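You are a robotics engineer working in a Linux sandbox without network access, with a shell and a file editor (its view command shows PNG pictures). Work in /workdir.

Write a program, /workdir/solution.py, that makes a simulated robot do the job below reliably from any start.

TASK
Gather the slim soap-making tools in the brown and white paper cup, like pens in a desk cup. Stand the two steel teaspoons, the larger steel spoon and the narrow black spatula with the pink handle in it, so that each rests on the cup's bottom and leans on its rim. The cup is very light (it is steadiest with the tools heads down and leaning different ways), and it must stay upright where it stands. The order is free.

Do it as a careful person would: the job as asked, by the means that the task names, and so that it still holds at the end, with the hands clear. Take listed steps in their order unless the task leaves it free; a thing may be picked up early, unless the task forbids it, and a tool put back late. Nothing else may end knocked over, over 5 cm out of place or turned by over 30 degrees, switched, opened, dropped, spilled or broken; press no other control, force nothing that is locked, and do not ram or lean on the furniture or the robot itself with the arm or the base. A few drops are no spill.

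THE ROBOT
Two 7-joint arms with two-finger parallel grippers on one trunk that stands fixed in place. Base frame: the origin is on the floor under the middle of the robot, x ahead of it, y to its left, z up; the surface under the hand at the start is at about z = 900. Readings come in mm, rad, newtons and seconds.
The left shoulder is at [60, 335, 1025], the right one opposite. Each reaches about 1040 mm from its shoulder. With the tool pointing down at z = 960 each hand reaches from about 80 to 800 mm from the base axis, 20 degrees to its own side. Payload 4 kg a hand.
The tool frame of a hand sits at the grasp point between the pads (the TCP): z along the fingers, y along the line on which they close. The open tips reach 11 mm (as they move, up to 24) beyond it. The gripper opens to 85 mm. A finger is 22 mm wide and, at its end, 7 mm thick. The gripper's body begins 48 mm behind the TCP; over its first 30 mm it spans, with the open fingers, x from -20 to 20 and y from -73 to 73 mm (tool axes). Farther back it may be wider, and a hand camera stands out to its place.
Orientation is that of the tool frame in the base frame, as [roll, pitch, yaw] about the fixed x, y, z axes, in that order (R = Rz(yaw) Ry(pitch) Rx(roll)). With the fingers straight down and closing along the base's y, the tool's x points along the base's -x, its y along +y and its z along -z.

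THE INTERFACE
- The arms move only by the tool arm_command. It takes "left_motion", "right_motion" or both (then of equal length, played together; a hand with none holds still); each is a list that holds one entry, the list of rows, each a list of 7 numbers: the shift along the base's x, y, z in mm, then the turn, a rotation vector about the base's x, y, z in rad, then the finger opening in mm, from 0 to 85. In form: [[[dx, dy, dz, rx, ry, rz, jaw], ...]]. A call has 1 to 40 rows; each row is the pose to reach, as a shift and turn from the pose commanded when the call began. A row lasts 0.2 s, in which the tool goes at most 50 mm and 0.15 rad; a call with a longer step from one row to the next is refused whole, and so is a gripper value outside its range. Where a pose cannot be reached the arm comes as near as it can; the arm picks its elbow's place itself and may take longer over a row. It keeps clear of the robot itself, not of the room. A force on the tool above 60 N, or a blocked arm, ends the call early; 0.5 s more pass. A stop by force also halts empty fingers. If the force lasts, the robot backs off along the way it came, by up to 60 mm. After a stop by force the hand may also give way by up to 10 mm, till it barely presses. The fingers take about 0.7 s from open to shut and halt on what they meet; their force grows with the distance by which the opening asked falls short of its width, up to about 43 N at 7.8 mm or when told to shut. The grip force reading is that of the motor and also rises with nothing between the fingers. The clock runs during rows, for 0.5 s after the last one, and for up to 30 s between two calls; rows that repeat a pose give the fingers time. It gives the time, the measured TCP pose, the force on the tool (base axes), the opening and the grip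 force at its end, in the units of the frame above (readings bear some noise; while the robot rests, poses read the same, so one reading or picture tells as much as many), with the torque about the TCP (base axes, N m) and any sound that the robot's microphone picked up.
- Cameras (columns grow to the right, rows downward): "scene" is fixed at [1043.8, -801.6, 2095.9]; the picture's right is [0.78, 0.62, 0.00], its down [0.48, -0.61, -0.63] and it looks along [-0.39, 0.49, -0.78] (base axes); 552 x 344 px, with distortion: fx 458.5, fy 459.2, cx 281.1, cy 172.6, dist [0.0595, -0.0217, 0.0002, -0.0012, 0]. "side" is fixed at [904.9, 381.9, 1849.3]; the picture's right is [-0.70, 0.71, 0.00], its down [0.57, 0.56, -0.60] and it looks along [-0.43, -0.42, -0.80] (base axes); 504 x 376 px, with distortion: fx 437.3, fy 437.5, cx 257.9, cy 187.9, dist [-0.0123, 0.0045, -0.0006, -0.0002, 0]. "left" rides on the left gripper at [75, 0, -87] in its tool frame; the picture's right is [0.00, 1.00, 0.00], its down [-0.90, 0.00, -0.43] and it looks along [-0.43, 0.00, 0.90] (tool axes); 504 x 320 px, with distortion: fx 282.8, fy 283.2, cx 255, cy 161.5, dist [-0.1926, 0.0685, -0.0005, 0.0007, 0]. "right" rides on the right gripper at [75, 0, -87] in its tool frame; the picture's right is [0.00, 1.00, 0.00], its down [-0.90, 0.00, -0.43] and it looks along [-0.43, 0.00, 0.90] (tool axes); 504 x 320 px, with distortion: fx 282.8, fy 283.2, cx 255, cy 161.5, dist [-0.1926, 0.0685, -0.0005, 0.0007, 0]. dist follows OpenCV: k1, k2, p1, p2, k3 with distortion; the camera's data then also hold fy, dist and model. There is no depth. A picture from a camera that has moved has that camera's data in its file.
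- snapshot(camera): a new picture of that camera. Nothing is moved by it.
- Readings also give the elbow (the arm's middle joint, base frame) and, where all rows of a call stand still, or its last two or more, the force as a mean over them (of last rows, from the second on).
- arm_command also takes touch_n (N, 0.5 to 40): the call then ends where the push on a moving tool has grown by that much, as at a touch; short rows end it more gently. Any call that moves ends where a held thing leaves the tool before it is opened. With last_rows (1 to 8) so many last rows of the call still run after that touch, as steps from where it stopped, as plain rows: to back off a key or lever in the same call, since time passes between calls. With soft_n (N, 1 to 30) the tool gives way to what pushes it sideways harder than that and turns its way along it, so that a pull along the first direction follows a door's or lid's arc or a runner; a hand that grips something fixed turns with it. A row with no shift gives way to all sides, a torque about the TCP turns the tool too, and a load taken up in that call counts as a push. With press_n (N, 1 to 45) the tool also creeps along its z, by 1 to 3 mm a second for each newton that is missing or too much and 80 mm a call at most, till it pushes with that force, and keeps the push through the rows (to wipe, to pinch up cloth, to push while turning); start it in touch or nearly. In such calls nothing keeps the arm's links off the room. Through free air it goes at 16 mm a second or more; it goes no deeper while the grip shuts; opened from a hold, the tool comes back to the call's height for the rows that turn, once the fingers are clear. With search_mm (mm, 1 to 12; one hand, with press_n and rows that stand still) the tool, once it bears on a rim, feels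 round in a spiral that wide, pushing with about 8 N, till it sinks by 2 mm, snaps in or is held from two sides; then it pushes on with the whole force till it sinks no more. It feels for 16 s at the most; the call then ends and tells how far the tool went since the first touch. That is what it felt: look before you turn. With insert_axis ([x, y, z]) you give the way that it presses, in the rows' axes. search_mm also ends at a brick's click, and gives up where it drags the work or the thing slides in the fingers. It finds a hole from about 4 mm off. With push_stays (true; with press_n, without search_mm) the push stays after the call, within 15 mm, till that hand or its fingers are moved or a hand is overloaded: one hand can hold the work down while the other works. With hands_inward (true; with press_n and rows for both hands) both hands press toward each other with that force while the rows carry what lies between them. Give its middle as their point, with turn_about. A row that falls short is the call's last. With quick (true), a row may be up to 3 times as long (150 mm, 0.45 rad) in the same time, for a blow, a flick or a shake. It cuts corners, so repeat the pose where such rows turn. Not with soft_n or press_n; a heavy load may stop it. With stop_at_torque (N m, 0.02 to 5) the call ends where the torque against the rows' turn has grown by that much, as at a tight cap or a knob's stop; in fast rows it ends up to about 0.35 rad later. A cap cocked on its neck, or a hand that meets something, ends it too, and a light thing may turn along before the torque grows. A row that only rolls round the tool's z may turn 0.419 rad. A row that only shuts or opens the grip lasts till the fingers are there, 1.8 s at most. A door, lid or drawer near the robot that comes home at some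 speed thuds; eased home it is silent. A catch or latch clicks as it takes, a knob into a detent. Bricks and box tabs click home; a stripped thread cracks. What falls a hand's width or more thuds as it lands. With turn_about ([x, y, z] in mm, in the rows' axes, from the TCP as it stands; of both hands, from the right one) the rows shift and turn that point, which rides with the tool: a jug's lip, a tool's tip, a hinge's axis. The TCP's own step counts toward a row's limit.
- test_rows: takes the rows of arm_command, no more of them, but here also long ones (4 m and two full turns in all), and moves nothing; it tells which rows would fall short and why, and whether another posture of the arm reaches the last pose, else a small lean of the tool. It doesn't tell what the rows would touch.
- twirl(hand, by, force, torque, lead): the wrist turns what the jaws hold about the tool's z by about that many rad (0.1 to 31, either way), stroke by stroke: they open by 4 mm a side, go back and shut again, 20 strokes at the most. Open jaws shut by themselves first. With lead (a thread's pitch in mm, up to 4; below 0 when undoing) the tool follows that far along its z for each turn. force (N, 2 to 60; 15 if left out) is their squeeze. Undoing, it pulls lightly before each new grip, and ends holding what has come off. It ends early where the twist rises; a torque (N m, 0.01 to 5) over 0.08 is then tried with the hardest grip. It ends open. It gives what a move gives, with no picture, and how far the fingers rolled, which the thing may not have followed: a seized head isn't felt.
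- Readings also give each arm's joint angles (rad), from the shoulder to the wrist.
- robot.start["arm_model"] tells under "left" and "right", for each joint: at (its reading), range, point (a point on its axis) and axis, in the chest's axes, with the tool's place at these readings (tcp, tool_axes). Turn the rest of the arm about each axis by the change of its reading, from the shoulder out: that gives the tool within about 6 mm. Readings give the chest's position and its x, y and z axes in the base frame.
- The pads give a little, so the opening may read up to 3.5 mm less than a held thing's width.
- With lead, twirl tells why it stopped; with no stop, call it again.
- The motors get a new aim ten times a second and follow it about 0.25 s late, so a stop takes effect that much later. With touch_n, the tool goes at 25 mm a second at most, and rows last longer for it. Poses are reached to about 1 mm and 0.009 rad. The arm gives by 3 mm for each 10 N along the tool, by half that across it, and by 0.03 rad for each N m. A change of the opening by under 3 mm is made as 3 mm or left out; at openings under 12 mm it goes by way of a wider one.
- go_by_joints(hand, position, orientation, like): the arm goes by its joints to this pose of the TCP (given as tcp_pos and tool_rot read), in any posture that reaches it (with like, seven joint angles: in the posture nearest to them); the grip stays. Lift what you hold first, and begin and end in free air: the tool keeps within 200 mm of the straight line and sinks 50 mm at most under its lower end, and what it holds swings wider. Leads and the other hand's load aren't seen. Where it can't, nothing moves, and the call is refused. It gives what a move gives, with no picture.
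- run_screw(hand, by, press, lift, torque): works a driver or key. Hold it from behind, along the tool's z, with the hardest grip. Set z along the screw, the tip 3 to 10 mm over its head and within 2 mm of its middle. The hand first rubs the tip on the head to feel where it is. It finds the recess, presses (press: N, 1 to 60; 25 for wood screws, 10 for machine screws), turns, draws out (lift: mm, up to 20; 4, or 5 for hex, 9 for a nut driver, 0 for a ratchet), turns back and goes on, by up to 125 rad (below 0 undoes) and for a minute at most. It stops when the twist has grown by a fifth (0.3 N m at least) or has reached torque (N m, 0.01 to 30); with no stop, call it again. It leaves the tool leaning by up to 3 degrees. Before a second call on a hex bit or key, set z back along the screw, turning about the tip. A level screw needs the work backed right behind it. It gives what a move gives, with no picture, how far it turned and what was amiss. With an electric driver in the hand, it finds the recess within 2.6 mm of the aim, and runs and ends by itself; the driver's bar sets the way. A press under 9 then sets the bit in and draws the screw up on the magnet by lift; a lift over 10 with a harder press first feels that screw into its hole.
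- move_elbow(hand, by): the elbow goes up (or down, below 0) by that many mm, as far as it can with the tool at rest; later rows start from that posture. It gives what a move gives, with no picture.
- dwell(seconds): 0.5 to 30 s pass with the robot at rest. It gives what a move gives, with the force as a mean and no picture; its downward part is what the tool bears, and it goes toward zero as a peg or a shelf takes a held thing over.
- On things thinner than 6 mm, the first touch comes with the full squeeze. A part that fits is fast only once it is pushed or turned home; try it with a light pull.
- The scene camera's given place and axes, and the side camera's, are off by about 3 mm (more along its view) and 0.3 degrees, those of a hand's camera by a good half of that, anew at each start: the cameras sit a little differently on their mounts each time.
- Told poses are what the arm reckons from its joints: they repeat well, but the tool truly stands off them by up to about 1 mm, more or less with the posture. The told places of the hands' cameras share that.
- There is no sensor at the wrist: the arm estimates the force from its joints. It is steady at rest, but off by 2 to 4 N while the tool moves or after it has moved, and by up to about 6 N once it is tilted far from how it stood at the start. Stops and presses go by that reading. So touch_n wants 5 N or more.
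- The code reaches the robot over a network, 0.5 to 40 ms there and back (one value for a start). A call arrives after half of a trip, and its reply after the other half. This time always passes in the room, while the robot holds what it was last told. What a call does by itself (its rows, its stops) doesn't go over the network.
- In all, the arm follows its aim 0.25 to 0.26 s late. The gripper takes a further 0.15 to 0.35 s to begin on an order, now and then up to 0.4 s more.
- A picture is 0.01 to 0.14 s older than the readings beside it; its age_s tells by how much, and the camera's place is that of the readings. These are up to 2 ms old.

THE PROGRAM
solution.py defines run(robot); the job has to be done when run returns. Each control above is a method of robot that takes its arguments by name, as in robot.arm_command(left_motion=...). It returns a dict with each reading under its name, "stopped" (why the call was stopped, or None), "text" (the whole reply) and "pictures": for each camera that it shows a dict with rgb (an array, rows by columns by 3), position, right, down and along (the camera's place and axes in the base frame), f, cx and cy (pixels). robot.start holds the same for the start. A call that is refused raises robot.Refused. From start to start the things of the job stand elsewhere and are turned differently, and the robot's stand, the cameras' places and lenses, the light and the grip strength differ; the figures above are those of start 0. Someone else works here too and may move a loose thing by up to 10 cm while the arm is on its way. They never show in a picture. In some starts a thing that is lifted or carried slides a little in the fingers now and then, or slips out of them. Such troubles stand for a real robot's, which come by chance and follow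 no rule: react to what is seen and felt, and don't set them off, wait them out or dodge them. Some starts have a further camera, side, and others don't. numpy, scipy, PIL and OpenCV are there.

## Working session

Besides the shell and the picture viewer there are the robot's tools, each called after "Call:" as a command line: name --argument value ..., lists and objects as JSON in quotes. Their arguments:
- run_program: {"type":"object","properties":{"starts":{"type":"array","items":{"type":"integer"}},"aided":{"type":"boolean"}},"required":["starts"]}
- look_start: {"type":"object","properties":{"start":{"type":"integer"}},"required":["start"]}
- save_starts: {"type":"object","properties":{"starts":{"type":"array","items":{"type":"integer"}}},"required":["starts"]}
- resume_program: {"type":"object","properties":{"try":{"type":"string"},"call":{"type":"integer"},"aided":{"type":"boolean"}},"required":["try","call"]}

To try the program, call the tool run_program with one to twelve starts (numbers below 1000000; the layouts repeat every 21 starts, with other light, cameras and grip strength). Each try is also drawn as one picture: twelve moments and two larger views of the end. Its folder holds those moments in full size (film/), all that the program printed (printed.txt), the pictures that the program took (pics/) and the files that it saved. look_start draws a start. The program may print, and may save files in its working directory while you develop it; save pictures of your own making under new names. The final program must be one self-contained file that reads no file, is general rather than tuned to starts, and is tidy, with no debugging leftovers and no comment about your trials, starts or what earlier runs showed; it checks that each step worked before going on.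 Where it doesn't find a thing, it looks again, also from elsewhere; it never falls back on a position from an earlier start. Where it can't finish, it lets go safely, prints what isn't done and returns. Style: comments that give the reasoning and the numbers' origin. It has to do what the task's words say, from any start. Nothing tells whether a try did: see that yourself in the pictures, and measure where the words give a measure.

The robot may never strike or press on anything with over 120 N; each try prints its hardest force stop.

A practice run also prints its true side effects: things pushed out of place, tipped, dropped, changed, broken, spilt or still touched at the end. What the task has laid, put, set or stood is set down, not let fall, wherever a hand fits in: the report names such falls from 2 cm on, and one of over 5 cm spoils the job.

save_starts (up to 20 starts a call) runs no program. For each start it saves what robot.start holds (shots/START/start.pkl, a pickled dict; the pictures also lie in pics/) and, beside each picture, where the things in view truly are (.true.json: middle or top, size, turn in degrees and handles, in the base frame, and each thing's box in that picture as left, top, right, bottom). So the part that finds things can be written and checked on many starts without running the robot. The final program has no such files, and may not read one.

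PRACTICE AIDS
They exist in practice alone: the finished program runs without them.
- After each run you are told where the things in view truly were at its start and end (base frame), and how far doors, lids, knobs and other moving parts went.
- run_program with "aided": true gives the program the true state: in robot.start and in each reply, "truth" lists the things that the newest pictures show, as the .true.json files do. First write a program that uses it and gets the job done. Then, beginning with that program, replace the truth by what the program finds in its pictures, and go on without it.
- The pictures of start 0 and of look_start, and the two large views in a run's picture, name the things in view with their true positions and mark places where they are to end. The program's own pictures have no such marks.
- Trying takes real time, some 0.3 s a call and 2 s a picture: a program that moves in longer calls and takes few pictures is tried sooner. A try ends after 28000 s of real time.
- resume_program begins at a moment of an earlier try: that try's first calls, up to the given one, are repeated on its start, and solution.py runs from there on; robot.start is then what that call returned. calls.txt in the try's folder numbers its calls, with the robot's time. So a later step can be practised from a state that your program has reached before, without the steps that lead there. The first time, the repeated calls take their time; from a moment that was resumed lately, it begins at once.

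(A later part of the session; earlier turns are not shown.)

```bash
cd /workdir && cat dev/c_arm.py dev/d_plan.py
```

```text
def spin(axis, angle):
    """Rotation matrices about y or z, for an array of angles in rad."""
    i, j, k = (2, 0, 1) if axis == 'y' else (0, 1, 2)
    R = np.zeros(np.shape(angle) + (3, 3))
    R[..., i, i] = R[..., j, j] = np.cos(angle)
    R[..., j, i], R[..., i, j], R[..., k, k] = np.sin(angle), -np.sin(angle), 1
    return R


def between(a, b, shares):
    """Poses on the straight way from a to b."""
    shares = np.asarray(shares, float)[:, None]
    swing = Rot.from_matrix(b[:3, :3] @ a[:3, :3].T).as_rotvec()
    return pose(a[:3, 3] + shares * (b - a)[:3, 3], Rot.from_rotvec(shares * swing).as_matrix() @ a[:3, :3])


def apart(a, b):
    """Distance (mm) and angle (rad) between two poses."""
    return np.linalg.norm((b - a)[:3, 3]), Rot.from_matrix(b[:3, :3] @ a[:3, :3].T).magnitude()


def chain(waypoints, mm, rad):
    """Poses in steps of at most so many mm and rad along the waypoints, without the first."""
    legs = []
    for a, b in zip(waypoints, waypoints[1:]):
        n = int(max(np.divide(apart(a, b), (mm, rad)))) + 1
        legs.append(between(a, b, np.arange(1, n + 1) / n))
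    return np.concatenate(legs)


def pointing(azimuth, tilt):
    """Fingers tilted from straight down toward an azimuth, with the camera on that side."""
    return turn('z', np.asarray(azimuth, float)) @ turn('y', -np.asarray(tilt, float)) @ turn('x', np.array(180.0))


class Linkage:
    """The arm as ball, hinge and ball."""

    SWIVELS = np.radians(np.arange(-60, 61, 12.0))

    def __init__(self, start, side):
        model = start['arm_model'][side]
        points = np.array(model['point'] + [model['tcp']]) @ np.array(start['chest axes']) + start['chest position']
        self.shoulder = points[1]
        limbs = np.diff(points[1::2], axis=0)
        self.upper, self.fore, self.hand = np.linalg.norm(limbs, axis=1)
        self.sense = np.ones(7)
        self.sense[::2] = np.sign((np.vstack([-UP, limbs]) * (np.array(model['axis'])[::2] @ start['chest axes'])).sum(1))
        self.low, self.high = np.array(model['range'], float).T
        self.low[3] = 0.25

    def forward(self, q):
        upper = spin('z', -q[..., 0]) @ spin('y', q[..., 1])
        fore = upper @ spin('z', q[..., 2]) @ spin('y', q[..., 3])
        R = fore @ spin('z', q[..., 4]) @ spin('y', q[..., 5]) @ spin('z', q[..., 6] + np.pi)
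        return pose(self.shoulder + self.upper * upper[..., 2] + self.fore * fore[..., 2] + self.hand * R[..., 2], R)

    def postures(self, T):
        """Joint angles and their strain for each elbow place and both wrist bends: [..., posture, joint]."""
        T = T[..., None, :, :]
        line = T[..., :3, 3] - self.hand * T[..., :3, 2] - self.shoulder
        span = np.linalg.norm(line, axis=-1, keepdims=True)
        line = line / span
        left = unit(np.cross(UP, line))
        out = np.cos(self.SWIVELS)[:, None] * np.cross(line, left) + np.sin(self.SWIVELS)[:, None] * left
        cos = ((self.upper ** 2 + span ** 2 - self.fore ** 2) / (2 * self.upper * span)).clip(-1, 1)
        upper, hinge = cos * line + np.sqrt(1 - cos ** 2) * out, np.cross(out, line)
        q4 = np.arccos(((span[..., 0] ** 2 - self.upper ** 2 - self.fore ** 2) / (2 * self.upper * self.fore)).clip(-1, 1))
        ahead = np.where((upper[..., :2] * line[..., :2]).sum(-1) < 0, -1, 1)
        q1, q2 = -np.arctan2(ahead * upper[..., 1], ahead * upper[..., 0]), ahead * np.arccos(upper[..., 2].clip(-1, 1))
        R = spin('z', -q1) @ spin('y', q2)
        q3 = np.arctan2(-(hinge * R[..., 0]).sum(-1), (hinge * R[..., 1]).sum(-1))
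        M = np.swapaxes(R @ spin('z', q3) @ spin('y', q4), -1, -2) @ T[..., :3, :3]
        q = np.concatenate([np.stack(np.broadcast_arrays(
            q1, q2, q3, q4, np.arctan2(s * M[..., 1, 2], s * M[..., 0, 2]), s * np.arccos(M[..., 2, 2].clip(-1, 1)),
            np.arctan2(-s * M[..., 2, 1], s * M[..., 2, 0])), -1) for s in (1, -1)], -2)
        room = np.minimum(q - self.low, self.high - q)
        elbow = np.tile(self.shoulder[2] + self.upper * upper[..., 2], 2)
        strain = ((1 - room / 0.45).clip(0) ** 2).sum(-1) * 2 + (1 - np.abs(q[..., 5]) / 0.4).clip(0) ** 2 * 2 \
            + 0.5 * np.tile(self.SWIVELS, 2) ** 2 + 0.3 * (np.abs(q[..., 4]) - 1.6).clip(0)
        return q, np.where((room.min(-1) > 0.08) & (elbow > TABLE + 270), strain, np.inf)

    def follow(self, path):
        """Like postures, for paths [..., step]: the angles at each step, and the worst strain of keeping to one posture."""
        q, strain = self.postures(path)
        jump = np.abs(np.diff(q[..., 4:], axis=-3)).max((-1, -3), initial=0)
        return q, np.where(jump < 1.2, strain.max(-2), np.inf)


class Setback(Exception):
    """A step did not work; the job looks again and goes on."""


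class Slip(Setback):
    """The held tool has left the fingers."""


class Arm:
    """One arm with its gripper and camera."""

    def __init__(self, robot, side):
        self.robot, self.side = robot, side
        self.linkage = Linkage(robot.start, side)
        self.note(robot.start)
        self.mount = fit_mount(robot.start['pictures'][side], self.pose, self.opening)
        self.jaw = 85.0
        self.tool = None
        self.grasp = None

    def note(self, reply):
        self.pose = pose(reply[self.side + '_tcp_pos'], Rot.from_euler('xyz', reply[self.side + '_tool_rot']).as_matrix())
        self.joints = np.array(reply[self.side + '_joint angles']) * self.linkage.sense
        self.opening = reply[self.side + '_opening']
        self.stopped = reply.get('stopped')

    def rows(self, poses):
        swings = Rot.from_matrix(poses[:, :3, :3] @ self.pose[:3, :3].T).as_rotvec()
        rows = np.c_[poses[:, :3, 3] - self.pose[:3, 3], swings, np.full(len(poses), self.jaw)]
        return {self.side + '_motion': [rows.tolist()]}

    def reaches(self, *waypoints):
        """Whether the robot itself finds the straight ways through these poses in reach."""
        reply = self.robot.test_rows(**self.rows(chain([self.pose, *waypoints], 150, 0.5)))
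        return 'fall short' not in reply['text']

    def glide(self, *waypoints, step=35, touch=False):
        """Move in straight lines, so many mm a row. With touch, a contact ends it, and True tells so."""
        poses = chain([self.pose, *waypoints], step, 0.11)
        for first in range(0, len(poses), 40):
            guard = {'touch_n': 6} if touch else {}
            self.note(self.robot.arm_command(**self.rows(poses[first:first + 40]), **guard))
            self.check_hold()
            if self.stopped and touch:
                return True
            if self.stopped:
                raise Setback(f'the {self.side} arm was stopped: {self.stopped}')
        mm, rad = apart(self.pose, waypoints[-1])
        short = mm > 5 or rad > 0.04
        if short and not touch:
            raise Setback(f'the {self.side} arm fell short of a pose')
        return short

    def swing(self, target, joints):
        """Move by the joints to a pose, in the posture nearest to the given one."""
        try:
            self.note(self.robot.go_by_joints(hand=self.side, position=target[:3, 3].tolist(),
                                              orientation=Rot.from_matrix(target[:3, :3]).as_euler('xyz').tolist(),
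                                              like=(joints * self.linkage.sense).tolist()))
        except self.robot.Refused:
            return self.glide(*self.linkage.forward(np.linspace(self.joints, joints, 10)[1:-1]), target)
        self.check_hold()
        if self.stopped:
            raise Setback(f'the {self.side} arm was stopped: {self.stopped}')

    def grip(self, jaw, rows=2):
        self.jaw = float(jaw)
        self.note(self.robot.arm_command(**self.rows(np.array([self.pose] * rows))))

    def check_hold(self):
        if self.tool and (self.opening < 0.4 * self.tool.shape.width or 'left the tool' in (self.stopped or '')):
            tool, self.tool = self.tool, None
            tool.spot, tool.seen = np.r_[(self.pose @ np.linalg.inv(self.grasp))[:2, 3], 0], False
            raise Slip(f'the {tool.shape.name} slipped out of the fingers')

    def view(self):
        picture = self.robot.snapshot(camera=self.side)['pictures'][self.side]
        return View(picture, self.pose, self.mount, self.opening)

    def refit(self, view):
        """Update the grasp from a view, with the fingers unmasked: a spoon's end shows between them."""
        self.grasp = fit_held(View(view.lens, self.pose, self.mount), self.tool.shape, self.pose, self.grasp)

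    def body(self, hands):
        """Points of the hand and of what it holds, at the given poses of the hand."""
        points = hand_points(self.opening)
        if self.tool:
            points = np.vstack([points, apply(np.linalg.inv(self.grasp), self.tool.shape.outline[::4])])
        return apply(hands, points)


class Tool:
    """One of the four tools: where it lies, or how it stands in the cup."""

    def __init__(self, shape):
        self.shape = shape
        self.spot = None
        self.seen = False
        self.stands = None

    def rods(self):
        """Handle and head as (end, end, radius)."""
        shape = self.shape
        T = flat(self.spot) if self.stands is None else self.stands
        head = shape.half.max()
        a, b, c, d = apply(T, shape.across(np.array([shape.end + 4, shape.neck, shape.neck + head, shape.tip - head]), 0))
        return [(a, b, shape.width / 2 + 2)] + [(c, d, head)] * (self.stands is None)


def rod_distance(points, a, b, radius):
    share = ((points - a) @ (b - a) / ((b - a) @ (b - a))).clip(0, 1)
    return np.linalg.norm(points - a - share[..., None] * (b - a), axis=-1) - radius


class Scene:
    """The cup, the tools and the footprints of everything else on the table."""

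    STEP = 5
    TALLEST = 180

    def __init__(self):
        self.tools = [Tool(shape) for shape in (TEASPOON, TEASPOON, SPOON, SPATULA)]
        self.cup = None
        self.grid = table_grid(self.STEP)
        self.gap = np.zeros(self.grid.shape[:2])
        self.edge = 0.0
        self.doubt = 0.0
        self.dice = np.random.default_rng(0)

    def whim(self, *shape):
        """Random costs that grow with each setback, so that a plan that failed is not simply made again."""
        return self.doubt * self.dice.random(shape)

    def lying(self):
        return [tool for tool in self.tools if tool.seen and tool.stands is None]

    def move_cup(self, place):
        for tool in self.tools:
            if tool.stands is not None:
                tool.stands = moved(tool.stands, np.r_[place - self.cup, 0])
        self.cup = place

    def map_clutter(self, views):
        foot, layers = np.r_[self.cup, TABLE], []
        for view in views:
            beyond = view.pos + (foot + CUP_HEIGHT * UP - view.pos) / (1 - CUP_HEIGHT / (view.pos[2] - TABLE))
            layer = np.array([view.at(image, self.grid) for image in (shade(view), view.colour)])
            layers.append(np.where(rod_distance(self.grid, foot, beyond, 62) > 0, layer, np.nan))
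        from_cup = np.linalg.norm(self.grid - foot, axis=-1)
        dark, coloured = np.ma.median(np.ma.masked_invalid(layers), axis=0).filled(np.nan) > 0.12
        unseen = np.isnan(layers).all((0, 1)) & (from_cup > 160)
        taken = dark | ndimage.binary_opening(coloured, np.ones((9, 9))) | unseen
        middle = np.abs(self.grid[0, :, 1]) < 350
        front = np.argmax(ndimage.minimum_filter1d(1 - taken[:, middle].mean(1), 9, origin=-4) > 0.6)
        self.edge = self.grid[front, 0, 0]
        taken[:front + 2] = False
        taken &= from_cup > 80
        for tool in self.lying():
            for rod in tool.rods():
                taken &= rod_distance(self.grid, *rod) > 16
        taken = ndimage.binary_opening(ndimage.binary_closing(taken, iterations=2), iterations=3)
        taken = ndimage.binary_fill_holes(taken)
        self.gap = self.STEP * (ndimage.distance_transform_edt(~taken) - ndimage.distance_transform_edt(taken))

    def gap_under(self, points):
        cells = np.rint((points - self.grid[0, 0]) / self.STEP).astype(int)
        return self.gap[cells[..., 0].clip(0, self.gap.shape[0] - 1), cells[..., 1].clip(0, self.gap.shape[1] - 1)]

    def from_clutter(self, points):
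        return np.maximum(self.gap_under(points), points[..., 2] - TABLE - self.TALLEST).min(-1)

    def fall_risk(self, hands, grasp):
        """For a tool that would slip here: 0 over bare table, 1 over the table's edge, other things or the cup."""
        middle = (hands @ np.linalg.inv(grasp))[..., :3, 3]
        room = [middle[..., 0] - self.edge, self.gap_under(middle) + 40, np.linalg.norm(middle[..., :2] - self.cup, axis=-1)]
        return (1 - np.min(room, 0) / 100).clip(0, 2)

    def from_things(self, points, but=None):
        room = np.full(points.shape[:-1], np.inf)
        if self.cup is not None:
            room = np.maximum(np.linalg.norm(points[..., :2] - self.cup, axis=-1) - 45, points[..., 2] - TABLE - CUP_HEIGHT)
        for tool in self.tools:
            if tool is not but and (tool.seen or tool.stands is not None):
                for rod in tool.rods():
                    room = np.minimum(room, rod_distance(points, *rod))
        return room.min(-1)

    def clearance(self, points, but=None):
        return np.minimum(self.from_clutter(points), self.from_things(points, but))


def crowding(clearance, wanted):
    """Cost of a clearance under the wanted one: about 1 at two thirds of it, 9 at none."""
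    return (3 * (1 - clearance / wanted)).clip(0) ** 2


def cheapest(arm, paths, costs):
    """Of paths [n, step] with their costs, the best one: (cost, index, joint angles at its first pose)."""
    q, strain = arm.linkage.follow(paths)
    total = strain + costs[:, None] + 0.02 * np.abs(q[:, 0] - arm.joints).sum(-1)
    i, k = np.unravel_index(total.argmin(), total.shape)
    return total[i, k], i, q[i, 0, k]


def looking(target, R, distance, aim=(0, 0)):
    """The pose, turned as R, from which the hand's camera has the target so far off, at an aim right of and under its axis."""
    return pose(target - R @ (CAMERA_PLACE + distance * unit(np.array([*aim, 1]) @ CAMERA_AXES)), R)


def grasp_at(along, tilt, camera=1):
    """The hand's pose in the frame of a lying tool."""
    R = pointing(0, tilt) if camera > 0 else pointing(180, -tilt)
    corner = -11 * R[:, 0] * np.sign(R[2, 0] + 1e-6)
    return pose(np.array([along, 0, PAD_CLEAR]) - 24 * R[:, 2] - corner, R)


def pick_paths(arm, hands, ease, pull):
    """Hover, look and grasp pose over each of the grasps; the hover is eased toward a tilt that suits the arm."""
    outward = unit((hands[:, :3, 3] - arm.linkage.shoulder) * [1, 1, 0])
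    swing = np.cross(hands[:, :3, 2], unit(0.5 * outward - UP)) * ease
    hover = pose(hands[:, :3, 3] + (150 + 60 * ease) * UP - pull * outward, Rot.from_rotvec(swing).as_matrix() @ hands[:, :3, :3])
    return np.stack([hover, moved(hands, 45 * UP), hands], 1)


def pick_crowding(scene, tool, paths, grasp):
    hands = np.concatenate([paths, (paths[:, :1] + paths[:, 1:2]) / 2], 1)
    points = apply(hands, hand_points(PICK_JAW))
    load = apply(hands[:, [0, 3]] @ np.linalg.inv(grasp), tool.shape.outline[::6])
    return crowding(scene.from_clutter(points).min(1), 45) + 2 * crowding(scene.from_things(points, tool).min(1), 25) \
        + 0.5 * crowding(scene.clearance(load, tool).min(1), 20) + scene.fall_risk(paths[:, 0], grasp)


def plan_pick(scene, arm, tool, grasp, spot):
    """The best way down to a grasp of the tool at a spot: (cost, path, joint angles at the hover)."""
    kinds = [(ease, pull) for ease in (0, 0.4, 0.8) for pull in (0, 70)]
    paths = np.concatenate([pick_paths(arm, flat([spot]) @ grasp, *kind) for kind in kinds])
    costs = pick_crowding(scene, tool, paths, grasp) + [0.3 * ease + pull / 300 for ease, pull in kinds] + scene.whim(len(kinds))
    cost, i, q = cheapest(arm, paths, costs)
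    return cost, paths[i], q


def frame(a, b):
    a = unit(a)
    b = unit(b - a * (a @ b))
    return np.c_[a, b, np.cross(a, b)]


class Slot:
    """A tool's place in the cup."""

    def __init__(self, shape, foot, lean, azimuth, gap, twists, tilts):
        self.shape, self.foot, self.lean, self.azimuth = shape, np.array([*foot, 0.0]), lean, azimuth
        self.gap, self.twists, self.tilts = gap, twists, tilts

    def turned(self, by, mirror):
        foot = turn('z', np.array(by)) @ (self.foot * [1, mirror, 0])
        return Slot(self.shape, foot[:2], by + mirror * self.lean, by + mirror * self.azimuth, self.gap, self.twists, self.tilts)

    def tool_pose(self, cup, twist, gap, lift):
        """The tool with its tip so far over the floor and its handle so far from the rim."""
        shape, azimuth = self.shape, self.azimuth + twist
        edgewise = abs(np.sin(np.radians(self.lean - azimuth)))
        rise = heading(self.lean) * (41.5 - gap - edgewise * shape.width / 2) + (111 - CUP_FLOOR) * UP - self.foot
        tip, touch = shape.across(np.array([shape.tip, shape.tip - np.linalg.norm(rise)]), 0)
        touch[2] -= 2 * np.cos(np.radians(self.lean - azimuth))
        R = frame(rise, heading(azimuth)) @ frame(touch - tip, -UP).T
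        lowest = ((shape.outline - tip) @ R.T)[:, 2].min()
        return pose(np.r_[cup, TABLE + CUP_FLOOR + lift - lowest] + self.foot - R @ tip, R)

    def way_in(self, cup, twist, rear):
        """The tool's poses over the rim, half way down and at the end; over the rim its handle is drawn back."""
        end = self.tool_pose(cup, twist, self.gap, 2.5)
        foot = np.r_[cup, TABLE + CUP_FLOOR] + self.foot
        back = Rot.from_rotvec(np.radians(rear) * heading(self.azimuth + twist - 90)).as_matrix()
        return np.array([pose(foot + 130 * UP, back) @ pose(-foot) @ end, moved(end, 45 * UP), end])

    def ways(self, cup):
        kinds = [(twist, rear) for twist in self.twists for rear in (0, 10, 20)]
        return kinds, np.array([self.way_in(cup, *kind) for kind in kinds]), np.array([abs(t) / 15 + r / 40 for t, r in kinds])


SLOTS = [Slot(TEASPOON, (13, 10), 28, 22, 12, (0, -10, 10), (32, 26, 38)),
         Slot(TEASPOON, (4, -10.5), -29, -19, 12, (0, -10, 10), (32, 26, 38)),
         Slot(SPOON, (-16, 1), 192, 6, 5, (0, -10, 10), (38, 32, 44, 26)),
         Slot(SPATULA, (-1, -6), 81, -12, 5, (0, -5, 5), (35, 29, 41, 23))]


def entry_costs(scene, arm, slot):
    """For each tilt of the grasp, the cost of the best way into the slot."""
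    _, ways, costs = slot.ways(scene.cup)
    result = {}
    for rank, tilt in enumerate(slot.tilts):
        hands = ways @ grasp_at(slot.shape.holds[0], tilt)
        tight = crowding(scene.from_clutter(apply(hands, hand_points(15))).min(1), 40)
        result[tilt] = (arm.linkage.follow(hands)[1].min(-1) + costs + tight).min() + 0.15 * rank
    return result


def plan_entry(scene, arm, slot, here=False):
    """The way from a look at the cup into the slot: (cost, hand's path, joint angles at the look, twist)."""
    kinds, ways, costs = slot.ways(scene.cup)
    grasp = arm.grasp
    middle = np.r_[scene.cup, TABLE + CUP_HEIGHT / 2]
    looks = [(arm.pose, 0)] if here else [
        (looking(middle, pointing(slot.azimuth + 180, -tilt), far, (side, -0.16)), far / 150 + abs(tilt - 22) / 40)
        for tilt in (12, 22, 32, 42) for far in (300, 350, 400, 460) for side in (0.33, -0.33)]
    load = np.vstack([hand_points(slot.shape.width), apply(np.linalg.inv(grasp), slot.shape.outline[::4])])
    paths, totals, twists = [], [], []
    for look, price in looks:
        price += crowding(scene.clearance(apply(look, load), arm.tool), 50) + 2 * scene.fall_risk(look, grasp)
        for (twist, _), way, cost in zip(kinds, ways @ grasp, costs):
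            leg = between(look, way[0], np.linspace(0, 1, 7))
            paths.append(np.concatenate([leg, way[1:]]))
            totals.append(price + cost)
            twists.append(twist)
    paths, totals = np.array(paths), totals + scene.whim(len(totals))
    totals += 3 * crowding(scene.from_things(apply(paths[:, :7], load), arm.tool).min(1), 20)
    totals += crowding(scene.from_clutter(apply(paths, load)).min(1), 40)
    cost, i, q = cheapest(arm, paths[:, [0, 2, 4, 6, 7, 8]], totals)
    return cost, paths[i, [0, 6, 7, 8]], q, twists[i]


def direct_plans(scene, arms, tool, slot, picks):
    """(cost, arm, tilt) of taking the tool as it lies and standing it in the slot."""
    return [(cost + picks(tool, arm, tilt), arm, tilt) for arm in arms for tilt, cost in entry_costs(scene, arm, slot).items()]


def plan_layout(scene, arms):
    """The slots turned and mirrored so that the arms reach them best, with the fewest regrasps."""
    known = {}

    def picks(tool, arm, tilt):
        if (tool, arm, tilt) not in known:
            known[tool, arm, tilt] = min(plan_pick(scene, arm, tool, grasp_at(tool.shape.holds[0], tilt), tool.spot)[0], REGRASP_COST)
        return known[tool, arm, tilt]

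    def cost(slots):
        each = [[min(plan[0] for plan in direct_plans(scene, arms, tool, slot, picks)) if tool.seen else 0
                 for tool in scene.tools if tool.shape is slot.shape] for slot in slots]
        each = [np.minimum(costs, 100) for costs in each]
        return min(each[0] + each[1][::-1]) + each[2][0] + each[3][0]

    layouts = [[slot.turned(by, mirror) for slot in SLOTS] for by in np.arange(-60, 61, 10.0) for mirror in (1, -1)]
    return min(layouts, key=cost)


def plan_rest(scene, arm, tool, grasp, takers):
    """A free spot where the arm can lay the tool down and one of the takers (arm, tilt, cost) can take it: (cost, spot)."""
    x, y, azimuth = np.meshgrid(np.arange(380, 800, 50.0), np.arange(-450, 451, 50.0), np.arange(-180, 180, 30.0))
    spots = np.c_[x.ravel(), y.ravel(), azimuth.ravel()]
    outline = apply(flat(spots), tool.shape.outline[::6])
    room = np.minimum(scene.clearance(outline, tool), outline[..., 0].min(1) - scene.edge - 25)
    near = np.linalg.norm(spots[:, :2] - arm.linkage.shoulder[:2], axis=1) < 750
    spots, room = spots[near & (room > 30)], room[near & (room > 30)]
    if not len(spots):
        return np.inf, None

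    def cost_with(arm, grasp):
        paths = pick_paths(arm, flat(spots) @ grasp, 0.4, 0)
        cost = arm.linkage.follow(paths)[1].min(-1)
        fit = cost < 2
        cost[fit] += pick_crowding(scene, tool, paths[fit], grasp)
        return np.where(fit, cost, np.inf)

    take = np.full(len(spots), 2.0 * REGRASP_COST)
    for taker, tilt, cost in takers:
        take = np.minimum(take, cost_with(taker, grasp_at(tool.shape.holds[0], tilt)) + cost)
    total = cost_with(arm, grasp) + take + 0.3 * crowding(room, 90) + np.linalg.norm(spots[:, :2] - tool.spot[:2], axis=1) / 500 \
        + np.abs(wrap(spots[:, 2] - tool.spot[2])) / 400 + np.linalg.norm(spots[:, :2] - [550, 0], axis=1) / 1000
    return total.min(), spots[total.argmin()]


def plan_route(scene, arm, goal):
    """A clear way by the joints to a goal posture: (mm of clearance that it lacks, postures from here to there)."""
    def judge(q):
        hands = arm.linkage.forward(q)
        points = arm.body(hands)
        room = np.minimum(scene.clearance(points, arm.tool), points[..., 2].min(-1) - TABLE - 20)
        risk = scene.fall_risk(hands, arm.grasp) if arm.tool else 0 * room
        return hands[..., :3, 3], room.min(-1), risk.max(-1)

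    start, shares = arm.joints, np.linspace(0, 1, 12)[:, None]
    _, end_room, end_risk = judge(np.array([start, goal]))
    middle, options = (start + goal) / 2, []
    for spread, n in ((0, 1), (0.15, 40), (0.35, 80), (0.6, 80)):
        vias = (middle + spread * scene.dice.normal(size=(n, 7))).clip(arm.linkage.low + 0.1, arm.linkage.high - 0.1)[:, None]
        places, room, risk = judge(np.concatenate([start + shares * (vias - start), vias + shares * (goal - vias)], 1))
        lack = (min(40, end_room - 3) - room).clip(0) + 50 * (places[..., 0].min(1) < 200)
        fault = lack + 10 * (risk - end_risk - 0.15).clip(0)
        cost = fault + np.linalg.norm(np.diff(places, axis=1), axis=-1).sum(1) / 500 + np.abs(vias[:, 0] - middle).sum(1) / 3
        i = cost.argmin()
        options.append((cost[i], lack[i], [start, vias[i, 0], goal] if spread else [start, goal]))
        if fault[i] == 0:
            break
    return min(options, key=lambda option: option[0])[1:]
```

```bash
cd /workdir && cat dev/e_job.py
```

```text
class Job:
    def __init__(self, robot):
        self.robot = robot
        self.scene = Scene()
        self.arms = [Arm(robot, side) for side in ('left', 'right')]
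        self.parked = set()

    # Getting about

    def travel(self, arm, target, joints):
        """Take the arm through free air to a pose and posture, with the other arm out of the way."""
        for other in self.arms:
            if other is not arm:
                self.park(other)
        self.parked.discard(arm)
        self.route(arm, target, joints)

    def route(self, arm, target, joints):
        lack, postures = plan_route(self.scene, arm, joints)
        if lack > 10 and arm.reaches(moved(arm.pose, 100 * UP)):
            arm.glide(moved(arm.pose, 100 * UP))
            lack, postures = plan_route(self.scene, arm, joints)
        self.debug('route', arm.side, lack, postures) if lack else None
        legs = [q for a, b in zip(postures, postures[1:]) for q in np.linspace(a, b, int(np.abs(b - a).max() / 1.8) + 2)[1:]]
        for q in legs[:-1]:
            arm.swing(arm.linkage.forward(q), q)
        arm.swing(target, joints)

    def park(self, arm):
        if arm not in self.parked:
            side = np.sign(arm.linkage.shoulder[1])
            homes = pose([370, 470 * side, 1200], pointing(np.arange(0, 360, 30.0), 0))
            q, strain = arm.linkage.postures(homes)
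            i, k = np.unravel_index((strain + 0.3 * np.abs(q - arm.joints).sum(-1)).argmin(), strain.shape)
            self.route(arm, homes[i], q[i, k])
            self.parked.add(arm)

    # Looking

    def look_down(self, place, height):
        """A view of a place on the table, as nearly from above as an arm gets there; none where it doesn't."""
        arm = self.arms[0 if place[1] > 0 else 1]
        target = np.r_[place[:2], TABLE]
        azimuth = bearing(target - arm.linkage.shoulder)
        tilts = np.arange(25, 70, 10)
        poses = np.array([looking(target, pointing(azimuth, tilt), height, (0, -0.1)) for tilt in tilts])
        tight = crowding(self.scene.clearance(arm.body(poses)), 40)
        cost, i, q = cheapest(arm, poses[:, None], np.where(tight < 3, tight + tilts / 30, np.inf))
        if not np.isfinite(cost):
            return []
        try:
            self.travel(arm, poses[i], q)
        except Setback as why:
            print(why)
        if arm.jaw < 85:
            arm.grip(85)
        return [arm.view()]

    def fixed_views(self):
        return [View(self.robot.snapshot(camera=name)['pictures'][name])
                for name in self.robot.start['pictures'] if name not in ('left', 'right')]

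    def spot_tools(self, views, least):
        """Give the tools that are missing the surest finds in these views that no other tool accounts for."""
        scene = self.scene
        for sureness, shape, spot in sorted((find for view in views for find in find_tools(view)), key=lambda find: -find[0]):
            axis = apply(flat(spot), shape.across(np.linspace(shape.end, shape.tip, 12), 0))
            taken = [np.min([rod_distance(axis, *rod) for rod in tool.rods()], 0) < 10 for tool in scene.lying()]
            reach = min(np.linalg.norm(spot[:2] - arm.linkage.shoulder[:2]) for arm in self.arms)
            missing = [tool for tool in scene.tools if tool.shape is shape and not tool.seen and tool.stands is None]
            free = scene.edge == 0 or (scene.gap_under(axis) > 0).mean() > 0.6
            if missing and sureness > least and reach < 1000 and free and all(t.mean() < 0.3 for t in taken):
                missing[0].spot, missing[0].seen = spot, True
                self.debug('found', shape.name, sureness, spot)

    def survey(self):
        """Look the table over from above, for the cup, the tools and all that stands about."""
        scene, views = self.scene, []
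        for shift, height, least in ((0, 430, 1.25), (60, 360, 1.15)):
            for side in (1, -1):
                for x, y in ((450, 400), (650, 420), (850, 400), (860, 130), (650, 120), (450, 130)):
                    views += self.look_down(np.array([x + shift, (y - shift) * side]), height)
            self.park(self.arms[1])
            fixed = self.fixed_views()
            sureness, place = max((find_cup(view) for view in views + fixed), key=lambda find: find[0])
            scene.cup = place if sureness > 0.4 else None
            self.spot_tools(views, least)
            if scene.cup is not None and len(scene.lying()) == 4:
                break
        if scene.cup is None:
            raise Setback('the cup is not to be seen')
        scene.map_clutter(views + fixed)

    def search(self, tool):
        """Look for a tool that is not where it was, first round that place, then all over the table."""
        last = np.array([550, 0]) if tool.spot is None else tool.spot[:2]
        for shift, height, least in ((0, 400, 1.25), (70, 340, 1.05)):
            places = [np.array([x + shift, y + shift]) for x in (430, 630, 830) for y in (400, 130, -130, -400, -600)]
            for place in [last.clip([420, -600], [900, 550])] + sorted(places, key=lambda place: np.linalg.norm(place - last)):
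                self.spot_tools(self.look_down(place, height), least)
                if tool.seen:
                    return

    def watch(self, arm, tool):
        """Update the tool's spot from close by, once two pictures in a row show it at rest."""
        before = None
        for _ in range(25):
            view = arm.view()
            spot, quality = fit_tool(view, tool.shape, tool.spot)
            if quality < 0.46:
                tool.seen = False
                raise Setback(f'the {tool.shape.name} is no longer where it was')
            tool.spot = spot
            points = apply(flat([spot]), tool.shape.outline * [1, 0.6, 1])
            if before and np.nanmean(np.abs(view.at(view.bright, points) - before.at(before.bright, points))) < 0.08:
                return
            before = view
            arm.grip(arm.jaw, 1)

    def see_cup(self, view):
        """Update the cup's place from a view of its side; only an upright cup fits."""
        place, sureness = fit_cup(view, self.scene.cup)
        if sureness < 0.5:
            place, sureness = fit_cup(view, find_cup(view)[1])
        self.debug('cup', place, sureness)
        if sureness < 0.5:
            sureness, place = max((find_cup(view) for view in self.fixed_views()), key=lambda find: find[0])
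            if sureness > 0.4:
                self.scene.move_cup(place)
            raise Setback('the cup does not show where it stood')
        self.scene.move_cup(place)

    def cup_has_moved(self):
        """With the tool over it, the hand's camera misses the cup; the fixed ones place it to about 10 mm."""
        finds = [find_cup(view) for view in self.fixed_views()]
        self.debug('fixed', [(s, p - self.scene.cup) for s, p in finds])
        places = [place for sureness, place in finds if sureness > 0.5]
        if places and all(np.linalg.norm(place - self.scene.cup) > 25 for place in places):
            self.scene.move_cup(places[0])
            return True
        return False

    # Handling

    def pick(self, arm, tool, grasp):
        """Take the tool off the table and lift it."""
        name = tool.shape.name
        _, path, q = plan_pick(self.scene, arm, tool, grasp, tool.spot)
        self.travel(arm, path[0], q)
        arm.jaw = PICK_JAW
        if not arm.reaches(path[1], moved(path[2], -3 * UP)):
            raise Setback(f'the {name} is out of reach that way')
        arm.glide(path[1])
        for _ in range(4):
            self.watch(arm, tool)
            hand = flat(tool.spot) @ grasp
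            mm, rad = apart(hand, path[2])
            if mm > 25 or rad > 0.25:
                raise Setback(f'the {name} has moved')
            arm.glide(moved(hand, 20 * UP), moved(hand, 6 * UP), step=10)
            self.watch(arm, tool)
            mm, rad = apart(hand, flat(tool.spot) @ grasp)
            if mm < 5.5 and rad < 0.07:
                break
            arm.glide(moved(hand, 45 * UP))
        else:
            raise Setback(f'the {name} does not keep still')
        hand = flat(tool.spot) @ grasp
        touched = arm.glide(moved(hand, 2 * UP), moved(hand, -7 * UP), step=1.2, touch=True)
        contact = arm.pose[2, 3] - hand[2, 3]
        self.debug('touch', contact, touched)
        if not touched or contact > 2.5:
            raise Setback('the fingers did not come down on the table')
        hand = moved(hand, (contact + TOUCH_BACK) * UP)
        arm.glide(hand)
        arm.grip(0)
        if not 0.55 < arm.opening / tool.shape.width < 1.25:
            self.debug('missed', arm.opening)
            raise Setback(f'the fingers did not close on the handle of the {name}')
        pitch = Rot.from_matrix(hand[:3, :3].T @ arm.pose[:3, :3]).as_rotvec(degrees=True)[1]
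        arm.tool, arm.grasp, tool.seen = tool, grasp @ pose(24 * UP, turn('y', np.array(pitch))) @ pose(-24 * UP), False
        self.debug('shut', arm)
        arm.glide(moved(hand, 45 * UP), path[0], step=25)

    def lay(self, arm, spot):
        """Lay the held tool on the table at a spot, and rise."""
        tool = arm.tool
        _, path, q = plan_pick(self.scene, arm, tool, arm.grasp, spot)
        self.travel(arm, path[0], q)
        arm.glide(path[1], moved(path[2], 20 * UP), step=25)
        if not arm.glide(moved(path[2], 6 * UP), step=4, touch=True):
            arm.glide(moved(path[2], -3 * UP), step=1.2, touch=True)
        arm.tool, tool.spot, tool.seen = None, spot, True
        arm.grip(PICK_JAW)
        arm.glide(path[1], path[0], step=25)

    def any_picks(self, tool):
        """(cost, arm, grasp) of all ways to take the tool just to move it, the best first."""
        options = []
        for arm in self.arms:
            for rank, along in enumerate(tool.shape.holds[1:]):
                for tilt, camera in [(tilt, way) for way in (1, -1) for tilt in way * np.array([-12, 1, 15, 30, 42, 54])]:
                    grasp = grasp_at(along - 5 * np.sign(tilt), tilt, camera)
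                    cost = plan_pick(self.scene, arm, tool, grasp, tool.spot)[0]
                    options.append((cost + abs(tilt) / 80 + 0.2 * (camera < 0) + 0.4 * rank, arm, grasp))
        return sorted(options, key=lambda option: option[0])

    def regrasp(self, tool, slot):
        """Move a tool that cannot be taken as the slot needs it to where it can."""
        scene, takers, options = self.scene, [], []
        for arm in self.arms:
            tilt, cost = min(entry_costs(scene, arm, slot).items(), key=lambda item: item[1])
            if np.isfinite(cost):
                takers.append((arm, tilt, cost))
        for cost, arm, grasp in self.any_picks(tool)[:4]:
            rest, spot = plan_rest(scene, arm, tool, grasp, takers)
            options.append((cost + rest, arm, grasp, spot))
        cost, arm, grasp, spot = min(options, key=lambda option: option[0])
        self.debug('regrasp', cost, arm.side, np.degrees(np.arcsin(grasp[0, 2])), grasp[0, 3], spot)
        if not np.isfinite(cost):
            raise Setback(f'no arm reaches the {tool.shape.name}')
        self.pick(arm, tool, grasp)
        self.lay(arm, spot)

    def lower(self, arm, path):
        """From over the rim, lower the tool to the cup's floor. Where it doesn't get there, rise again and tell so."""
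        try:
            if not arm.glide(path[1], path[2], moved(path[3], 10 * UP), step=5, touch=True):
                arm.glide(path[3], step=2, touch=True)
        except Slip as why:
            print(why)
            return True
        short = arm.pose[2, 3] - path[3][2, 3]
        self.debug('down', short, arm, path[3] @ np.linalg.inv(arm.grasp))
        if short > 8:
            arm.glide(*path[2 if short < 45 else 1:0:-1], step=15)
        return short <= 8

    def stand(self, arm, slot):
        """Carry the held tool to the cup and stand it in its slot."""
        scene, tool = self.scene, arm.tool
        for _ in range(3):
            cost, path, q, twist = plan_entry(scene, arm, slot)
            self.debug('entry', cost, q, twist, path[0][:3, 3])
            if not np.isfinite(cost):
                raise Setback('the cup is out of reach')
            self.travel(arm, path[0], q)
            before = arm.view()
            self.debug('pre', arm)
            arm.refit(before)
            self.debug('held', arm)
            self.see_cup(before)
            cost, path, q, twist = plan_entry(scene, arm, slot, here=True)
            if np.isfinite(cost) and arm.reaches(*path[1:], moved(path[3], -80 * path[3][:3, 2])):
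                arm.glide(path[1], step=25)
                if not self.cup_has_moved():
                    ways = path[1:] @ np.linalg.inv(arm.grasp)
                    view = arm.view()
                    self.debug('pre', arm)
                    arm.refit(view)
                    self.debug('over', arm)
                    path[1:] = ways @ arm.grasp
                    if self.lower(arm, path):
                        break
                arm.glide(path[0], step=25)
            self.debug('again')
            scene.doubt += 0.5
        else:
            raise Setback(f'the {tool.shape.name} does not go into the cup')
        arm.tool, tool.stands = None, slot.tool_pose(scene.cup, twist, 0, 0)
        arm.grip(tool.shape.width + 7, 3)
        back = -arm.pose[:3, 2]
        arm.glide(moved(arm.pose, 35 * back), step=8)
        arm.glide(moved(arm.pose, 45 * back), path[0], step=25)
        after = arm.view()
        self.see_cup(after)
        change = new_handle(before, after, scene.cup, tool)
        self.debug('after', change)
        if change < 0.08:
            stands, tool.stands, tool.spot = tool.stands, None, np.r_[scene.cup, 0]
            self.search(tool)
            if tool.seen:
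                raise Setback(f'the {tool.shape.name} lies beside the cup')
            tool.stands = stands

    def advance(self, slot, afresh):
        """One step toward having a tool in the slot. Afresh, the tool is moved to a roomier spot first."""
        scene = self.scene
        tools = [tool for tool in scene.lying() if tool.shape is slot.shape]
        picks = lambda tool, arm, tilt: plan_pick(scene, arm, tool, grasp_at(tool.shape.holds[0], tilt), tool.spot)[0]
        cost, arm, tilt, tool = min(((*plan, tool) for tool in tools for plan in direct_plans(scene, self.arms, tool, slot, picks)),
                                    key=lambda plan: plan[0])
        easiest = min(min(entry_costs(scene, other, slot).values()) for other in self.arms)
        if not np.isfinite(easiest):
            raise Setback('the cup is out of reach')
        other, loose = min(((tool, self.any_picks(tool)[0][0]) for tool in tools), key=lambda pair: pair[1])
        self.debug('fill', slot.shape.name, cost, arm.side, tilt, 'else', easiest, loose)
        if afresh or cost >= easiest + loose + REGRASP_COST:
            self.regrasp(other, slot)
        else:
            self.pick(arm, tool, grasp_at(tool.shape.holds[0], tilt))
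            self.stand(arm, slot)

    def recover(self):
        """After a setback: what is held is laid down, and hands that are low let go and rise."""
        for arm in self.arms:
            if arm.tool:
                cost, spot = plan_rest(self.scene, arm, arm.tool, arm.grasp, [])
                if not np.isfinite(cost):
                    raise Setback(f'there is no room to lay the {arm.tool.shape.name} down')
                self.lay(arm, spot)
            elif arm.pose[2, 3] < TABLE + 160:
                if arm.jaw < PICK_JAW:
                    arm.grip(PICK_JAW)
                arm.glide(moved(arm.pose, 40 * UP))
                rises = np.concatenate([pick_paths(arm, moved(arm.pose, -60 * UP)[None], ease, pull)[:, 0]
                                        for ease in (0, 0.4, 0.8) for pull in (0, 70)])
                for rise in rises[np.argsort(crowding(self.scene.clearance(arm.body(rises)), 40), kind='stable')]:
                    if arm.reaches(rise):
                        arm.glide(rise)
                        break

    def fill(self, slot):
        """Go on until a tool stands in the slot, or can't be found, or keeps failing."""
        scene, failures = self.scene, 0
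        tools = [tool for tool in scene.tools if tool.shape is slot.shape and tool.stands is None]
        scene.doubt = 0.0
        for _ in range(25):
            try:
                self.recover()
                if not any(tool.seen for tool in tools):
                    self.search(tools[0])
                if not any(tool.seen for tool in tools):
                    return
                self.advance(slot, failures > 0 and failures % 3 == 0)
                failures += failures % 3 == 0 and failures > 0
            except Slip as why:
                print(why)
                self.debug('setback', why)
            except (Setback, self.robot.Refused) as why:
                print(why)
                self.debug('setback', why)
                failures += 1
                scene.doubt += 0.3
            if failures > 9 or any(tool.stands is not None for tool in tools):
                return

    def work(self):
        self.survey()
        self.debug('survey')
        slots = plan_layout(self.scene, self.arms)
        self.debug('layout', [(s.azimuth, s.lean) for s in slots])
        for slot in slots:
            self.fill(slot)

    def finish(self):
        """Hands empty and clear, and word of what is not done."""
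        for _ in range(3):
            try:
                self.recover()
                for arm in self.arms:
                    self.park(arm)
                break
            except (Setback, self.robot.Refused) as why:
                print(why)
                self.scene.doubt += 1
        if max(find_cup(view)[0] for view in self.fixed_views()) < 0.4:
            print('Not done: the cup is not seen standing upright.')
        for tool in self.scene.tools:
            if tool.stands is None:
                print(f'Not done: a {tool.shape.name} does not stand in the cup.')

    def debug(self, *a):
        pass


def run(robot):
    job = Job(robot)
    try:
        job.work()
    except (Setback, robot.Refused) as why:
        print(why)
    job.finish()
```

```bash
cd /workdir && cat dev/z_dev.py dev/lg.py dev/t16.py dev/data.py dev/common.py
```

```text
# ---- development hooks ----
import pickle, sys, time, traceback
np.set_printoptions(precision=1, suppress=True, linewidth=220)
_LOG = open('log.txt', 'w'); _SHOTS = []; _TRUTH = {}; _T = [0]; _W0 = time.time()
_NAMES = {'mica spoon': TEASPOON, 'teaspoon': TEASPOON, 'spoon': SPOON, 'silicone spatula': SPATULA}
def _log(*a): print('%6.1f' % _T[0], *[round(float(x), 2) if isinstance(x, (float, np.floating)) else x for x in a], file=_LOG, flush=True)
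class _Spy:
    def __init__(s, r): s._r = r; s.start = r.start; s.Refused = r.Refused; s.st = r.start
    def __getattr__(s, n):
        f = getattr(s._r, n)
        def g(**kw):
            try: rep = f(**kw)
            except s._r.Refused as e: _log('REFUSED', n, e); raise
            if 'time' in rep and n != 'test_rows': _T[0] = rep['time']
            if 'left_tcp_pos' in rep: s.st = rep
            for t in rep.get('truth') or []: _TRUTH[t['name']] = t
            if n == 'snapshot':
                c = kw['camera']; fr = sys._getframe(2)
                _SHOTS.append(dict(tag=fr.f_code.co_name, cam=c, t=_T[0], pic=rep['pictures'][c], truth=rep.get('truth'),
                                   st={k: v for k, v in s.st.items() if k not in ('pictures', 'text', 'truth', 'arm_model')}))
            if n == 'test_rows' and 'fall short' in rep['text']: _log('TEST', rep['text'][:300])
            if n != 'test_rows' and (rep.get('stopped') or 'short' in rep.get('text', '')): _log('STOP', n, (rep.get('stopped') or rep['text'])[:90])
            return rep
        return g
def _state(job):
    cup = _TRUTH.get('used paper cup')
    if not cup: return ''
    o = f"cup {cup['centre'][:2]} tilt {cup['tilt']}"
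    for n in _NAMES:
        t = _TRUTH.get(n)
        if t and np.hypot(*np.subtract(t['centre'], cup['centre'])[:2]) < 75:
            d = np.subtract(t['centre'], [*cup['centre'][:2], 905]); o += f" | {n[:4]} r{np.hypot(*d[:2]):.0f} az{bearing(d):.0f} z{d[2]:.0f} foot{t['foot_top_z'][0]-905:.0f} t{t['tilt']}"
    return o
def _dbg(job, tag, *a):
    a = list(a); arm = next((x for x in a if isinstance(x, Arm)), None)
    if arm:
        a = [x for x in a if x is not arm]; a += [arm.side, 'open', arm.opening]
        if tag == 'shut': arm.view(); _SHOTS[-1]['tag'] = 'shut'
        if tag == 'down': a.pop(1)
        elif tag in ('held', 'over'): _SHOTS[-1]['tag'] = tag
        else: _SHOTS[-1].update(tag=tag, grasp=arm.grasp, shape=arm.tool.shape.name, mount=arm.mount)
        T = arm.pose @ np.linalg.inv(arm.grasp); c = apply(T, np.array([[0, 0, {TEASPOON: 7, SPOON: 9.2, SPATULA: 4}[arm.tool.shape]]]))[0]
        ts = [_TRUTH[n] for n in _NAMES if _NAMES[n] is arm.tool.shape and n in _TRUTH]
        if ts:
            t = min(ts, key=lambda t: np.linalg.norm(t['centre'] - c)); a += ['true-est(tool axes)', T[:3, :3].T @ (t['centre'] - c), 'tilt', t['tilt'] - np.degrees(np.arccos(T[2, 2])), 'T', t['tilt']]
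        a += ['q', arm.joints]
    if tag == 'cup' and 'used paper cup' in _TRUTH: a += ['err', a[0] - _TRUTH['used paper cup']['centre'][:2]]
    if tag in ('down', 'released', 'after'): a += ['\n           ' + _state(job)]
    if tag == 'survey':
        sc = job.scene; a += ['cup', sc.cup, 'edge', sc.edge, [(t.shape.name[:3], None if t.spot is None else t.spot.round().tolist()) for t in sc.tools]]
        pickle.dump(dict(gap=sc.gap, cup=sc.cup, edge=sc.edge, spots=[t.spot for t in sc.tools]), open('scene.pkl', 'wb'))
    if tag == 'fixed': a = [x for s, p in a[0] for x in (s, p)]
    _log(tag, *a, '#%d' % (len(_SHOTS) - 1))
Job.debug = _dbg
_fit = fit_tool
def fit_tool(view, shape, spot, spread=5.0):
    r = _fit(view, shape, spot, spread)
    if sys._getframe(1).f_code.co_name == 'watch':
        ts = [np.array([*t['centre'][:2], t['yaw'] + 180 * (shape is SPATULA)]) for n, t in _TRUTH.items() if _NAMES.get(n) is shape]
        e = min((np.r_[(r[0] - t)[:2], wrap(r[0][2] - t[2])] for t in ts), key=lambda e: np.hypot(*e[:2])) if ts else None
        _SHOTS[-1].update(shape=shape.name, guess=spot); _log('  watch', r[0], 'q', r[1], 'err', e, '#%d' % (len(_SHOTS) - 1))
    return r
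_run = run
def run(robot):
    spy = _Spy(robot)
    try: _run(spy)
    except Exception: _log(traceback.format_exc()); print(traceback.format_exc()[-600:])
    finally:
        _log('END real %.0f' % (time.time() - _W0), _state(None)); pickle.dump(_SHOTS, open('shots.pkl', 'wb'))
import sys,re,glob,numpy as np
for pat in sys.argv[1:]:
  for r in sorted(glob.glob('/workdir/runs/'+pat)):
    L=open(r+'/log.txt').read().replace('\n           ',' @ ').split('\n'); o=[]; cur=''
    num=lambda s:[float(x) for x in re.findall(r'-?\d+\.?\d*',s)]
    def E(l):
        m=re.search(r'axes\) \[(.*?)\] tilt (\S+)',l)
        return '?' if not m else '%+.0f,%+.0f,%+.0f/%+.0f'%(*num(m[1]),float(m[2]))
    pre=0
    for l in L:
        w=l.split()
        if len(w)<2: continue
        k=w[1]
        if k=='fill': o.append(cur); cur=f" {w[0]} "+' '.join(w[2:w.index('else')]); pre=0
        elif k=='regrasp': cur+=' REGRASP '+' '.join(w[2:5])
        elif k=='shut': cur+=f" shut {w[w.index('open')+1]} {E(l)}"
        elif k=='pre' and not pre: cur+=' pre '+E(l); pre=1
        elif k in('held','over'): cur+=f' {k} '+E(l)
        elif k=='down': cur+=f" down {w[2]} {E(l)}"
        elif k=='after': m=re.search(r'cup \[(.*?)\] tilt (\d+)',l); cur+=f" new {w[2]} cup {num(m[1]) if m else ''} feet {re.findall(r'foot(-?\d+)',l)}".replace("'",'').replace('.0','')
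        elif k=='cup' and 'err' in l:
            e=num(l.split('err')[1].split('#')[0])
            if np.hypot(*e)>2.5: cur+=f' CUPERR {e}'
        elif k=='watch':
            m=re.search(r'q (\S+) err \[(.*?)\]',l)
            if m and (float(m[1])<.5 or np.hypot(*num(m[2])[:2])>3.5): cur+=f' W({m[1]},{num(m[2])},{w[-1]})'
        elif k in('touch','pre','entry','layout','fixed','cup','found') or 'force on the tool changed' in l or 'left the tool' in l: pass
        elif k=='survey': cur+=' survey '+w[0]
        else: cur+=' ['+' '.join(w[1:])[:230 if k=='END' else 110].replace('setback ','')+']'
    print('==',r.split('/')[-1]); print('\n'.join(x[:420] for x in o+[cur] if x))
from data import *
import sys
def err(a,t):
    d=heading(t[2]); e=np.r_[(a-t)[:2],0]; return np.array([e@d,np.cross(d,e)[2],wrap(a[2]-t[2])])
seen=set();rng=np.random.default_rng(1);O=[]
for pat in sys.argv[1:]:
 for run,i,s,sh,v in views(pat,['watch']):
    if 'guess' not in sh: continue
    shape={x.name:x for x in (TEASPOON,SPOON,SPATULA)}[sh['shape']]
    ts=[tspot(t) for t in sh['truth'] or [] if KIND.get(t['name']) is shape]
    if not ts: continue
    t=min(ts,key=lambda t:np.hypot(*(t-sh['guess'])[:2]))
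    key=(run,sh['shape'],tuple(np.round(np.array(sh['st'][sh['cam']+'_tcp_pos'])/6)),round(sh['st'][sh['cam']+'_tool_rot'][1],1))
    if key in seen: continue
    seen.add(key); sp,q=fit_tool(v,shape,t+rng.normal(size=3)*[3,3,2]); e=err(sp,t)
    fq=max(fit_tool(v,shape,t+np.r_[heading(t[2]+k)[:2]*40,20])[1] for k in (90,-90))
    O.append([*e,q,fq])
    if (np.abs(e)>[2.2,2,1.6]).any() or q<.4 or fq>.3: print(run,i,shape.name,e,round(q,2),'elsewhere',round(fq,2))
O=np.array(O);print(len(O),'rms',np.sqrt((O[:,:3]**2).mean(0)),'q',np.percentile(O[:,3],[0,10,50]),'false',np.percentile(O[:,4],[50,90,100]))
import glob,os,pickle,numpy as np,time,warnings
from common import load,truth,shots
from mont import mont
exec(open('/workdir/dev/core.py').read())
np.set_printoptions(precision=2,suppress=True,linewidth=200)
def hand_of(st,h): return pose(st[h+'_tcp_pos'],Rot.from_euler('xyz',st[h+'_tool_rot']).as_matrix())
_c={}
def cal(s,h):
    if (s,h) not in _c:
        st=load(s); _c[s,h]=fit_mount(st['pictures'][h],hand_of(st,h),st[h+'_opening'])
    return _c[s,h]
KIND={'mica spoon':TEASPOON,'teaspoon':TEASPOON,'spoon':SPOON,'silicone spatula':SPATULA}
def tspot(t): return np.array([*t['centre'][:2],t['yaw']+180*(t['name']=='silicone spatula')],float)
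def views(pat,tags=None,c=1):
    for run in sorted(glob.glob('/workdir/runs/'+pat)):
        if not os.path.exists(run+'/shots.pkl'): continue
        s=int(run.split('start')[1])
        for i,sh in enumerate(shots(os.path.basename(run))):
            h=sh['cam']
            if tags and sh['tag'] not in tags: continue
            v=View(sh['pic'],hand_of(sh['st'],h),cal(s,h) if c else CAMERA_PLACE,sh['st'][h+'_opening']) if h in('left','right') else View(sh['pic'])
            yield os.path.basename(run),i,s,sh,v
def draw(v,items,k=2,rgb=None):
    im=cv2.resize(v.lens['rgb'],None,fx=k,fy=k,interpolation=cv2.INTER_CUBIC)
    m=cv2.resize(np.isnan(v.bright).astype(np.uint8),None,fx=k,fy=k,interpolation=cv2.INTER_NEAREST)>0
    im[m]=im[m]//2+[0,0,60]
    for P,col in items:
        for u in (v.project(P).reshape(-1,2)+.5)*k: cv2.circle(im,(int(u[0]),int(u[1])),1,col,-1)
    return im
import pickle, json, numpy as np, cv2, os
def load(s):
    return pickle.load(open(f'/workdir/shots/{s}/start.pkl','rb'))
def truth(s):
    T={}
    for c in ['scene','side','left','right']:
        f=f'/workdir/shots/{s}/pics/000_{c}.true.json'
        if os.path.exists(f):
            for t in json.load(open(f))['things']:
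                T.setdefault(t['name'],t)
    return T
def project(pic,P):
    d=P-pic['position']; z=d@pic['along']; x=d@pic['right']/z; y=d@pic['down']/z
    k1,k2,p1,p2,k3=pic['dist']; r2=x*x+y*y; k=1+r2*(k1+r2*(k2+r2*k3))
    return np.stack([pic['f']*(x*k+2*p1*x*y+p2*(r2+2*x*x))+pic['cx'],pic['fy']*(y*k+p1*(r2+2*y*y)+2*p2*x*y)+pic['cy']],-1)
def plane(pic,o,a,b,ra,rb,res,grid=10):
    A=np.arange(ra[0],ra[1],res);B=np.arange(rb[1],rb[0],-res)
    P=np.array(o)+A[None,:,None]*np.array(a)+B[:,None,None]*np.array(b)
    uv=project(pic,P).astype(np.float32)
    im=cv2.remap(pic['rgb'],uv[...,0],uv[...,1],cv2.INTER_CUBIC)
    if grid:
        ov=im.copy()
        for g in range(-1000,2000,grid):
            if ra[0]<=g<ra[1]: x=int(round((g-ra[0])/res)); cv2.line(ov,(x,0),(x,9999),(0,0,255),1); cv2.putText(im,str(g),(x+1,10),0,.33,(200,0,0))
            if rb[0]<=g<rb[1]: y=int(round((rb[1]-g)/res)); cv2.line(ov,(0,y),(9999,y),(0,0,255),1); cv2.putText(im,str(g),(0,y-1),0,.33,(200,0,0))
        im=cv2.addWeighted(im,.75,ov,.25,0)
    return im
def shots(run): return pickle.load(open(f'/workdir/runs/{run}/shots.pkl','rb'))
def uv(yaw): a=np.radians(yaw); return np.array([np.cos(a),np.sin(a),0]),np.array([-np.sin(a),np.cos(a),0])
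_cal={}
def calib(s,h):
    from v0 import View,mount_error
    from kin0 import R_of
    if (s,h) not in _cal:
        st=load(s); _cal[s,h]=mount_error(View(st['pictures'][h]),np.array(st[h+'_tcp_pos']),R_of(st[h+'_tool_rot']),st[h+'_opening'])[0]
    return _cal[s,h]
```

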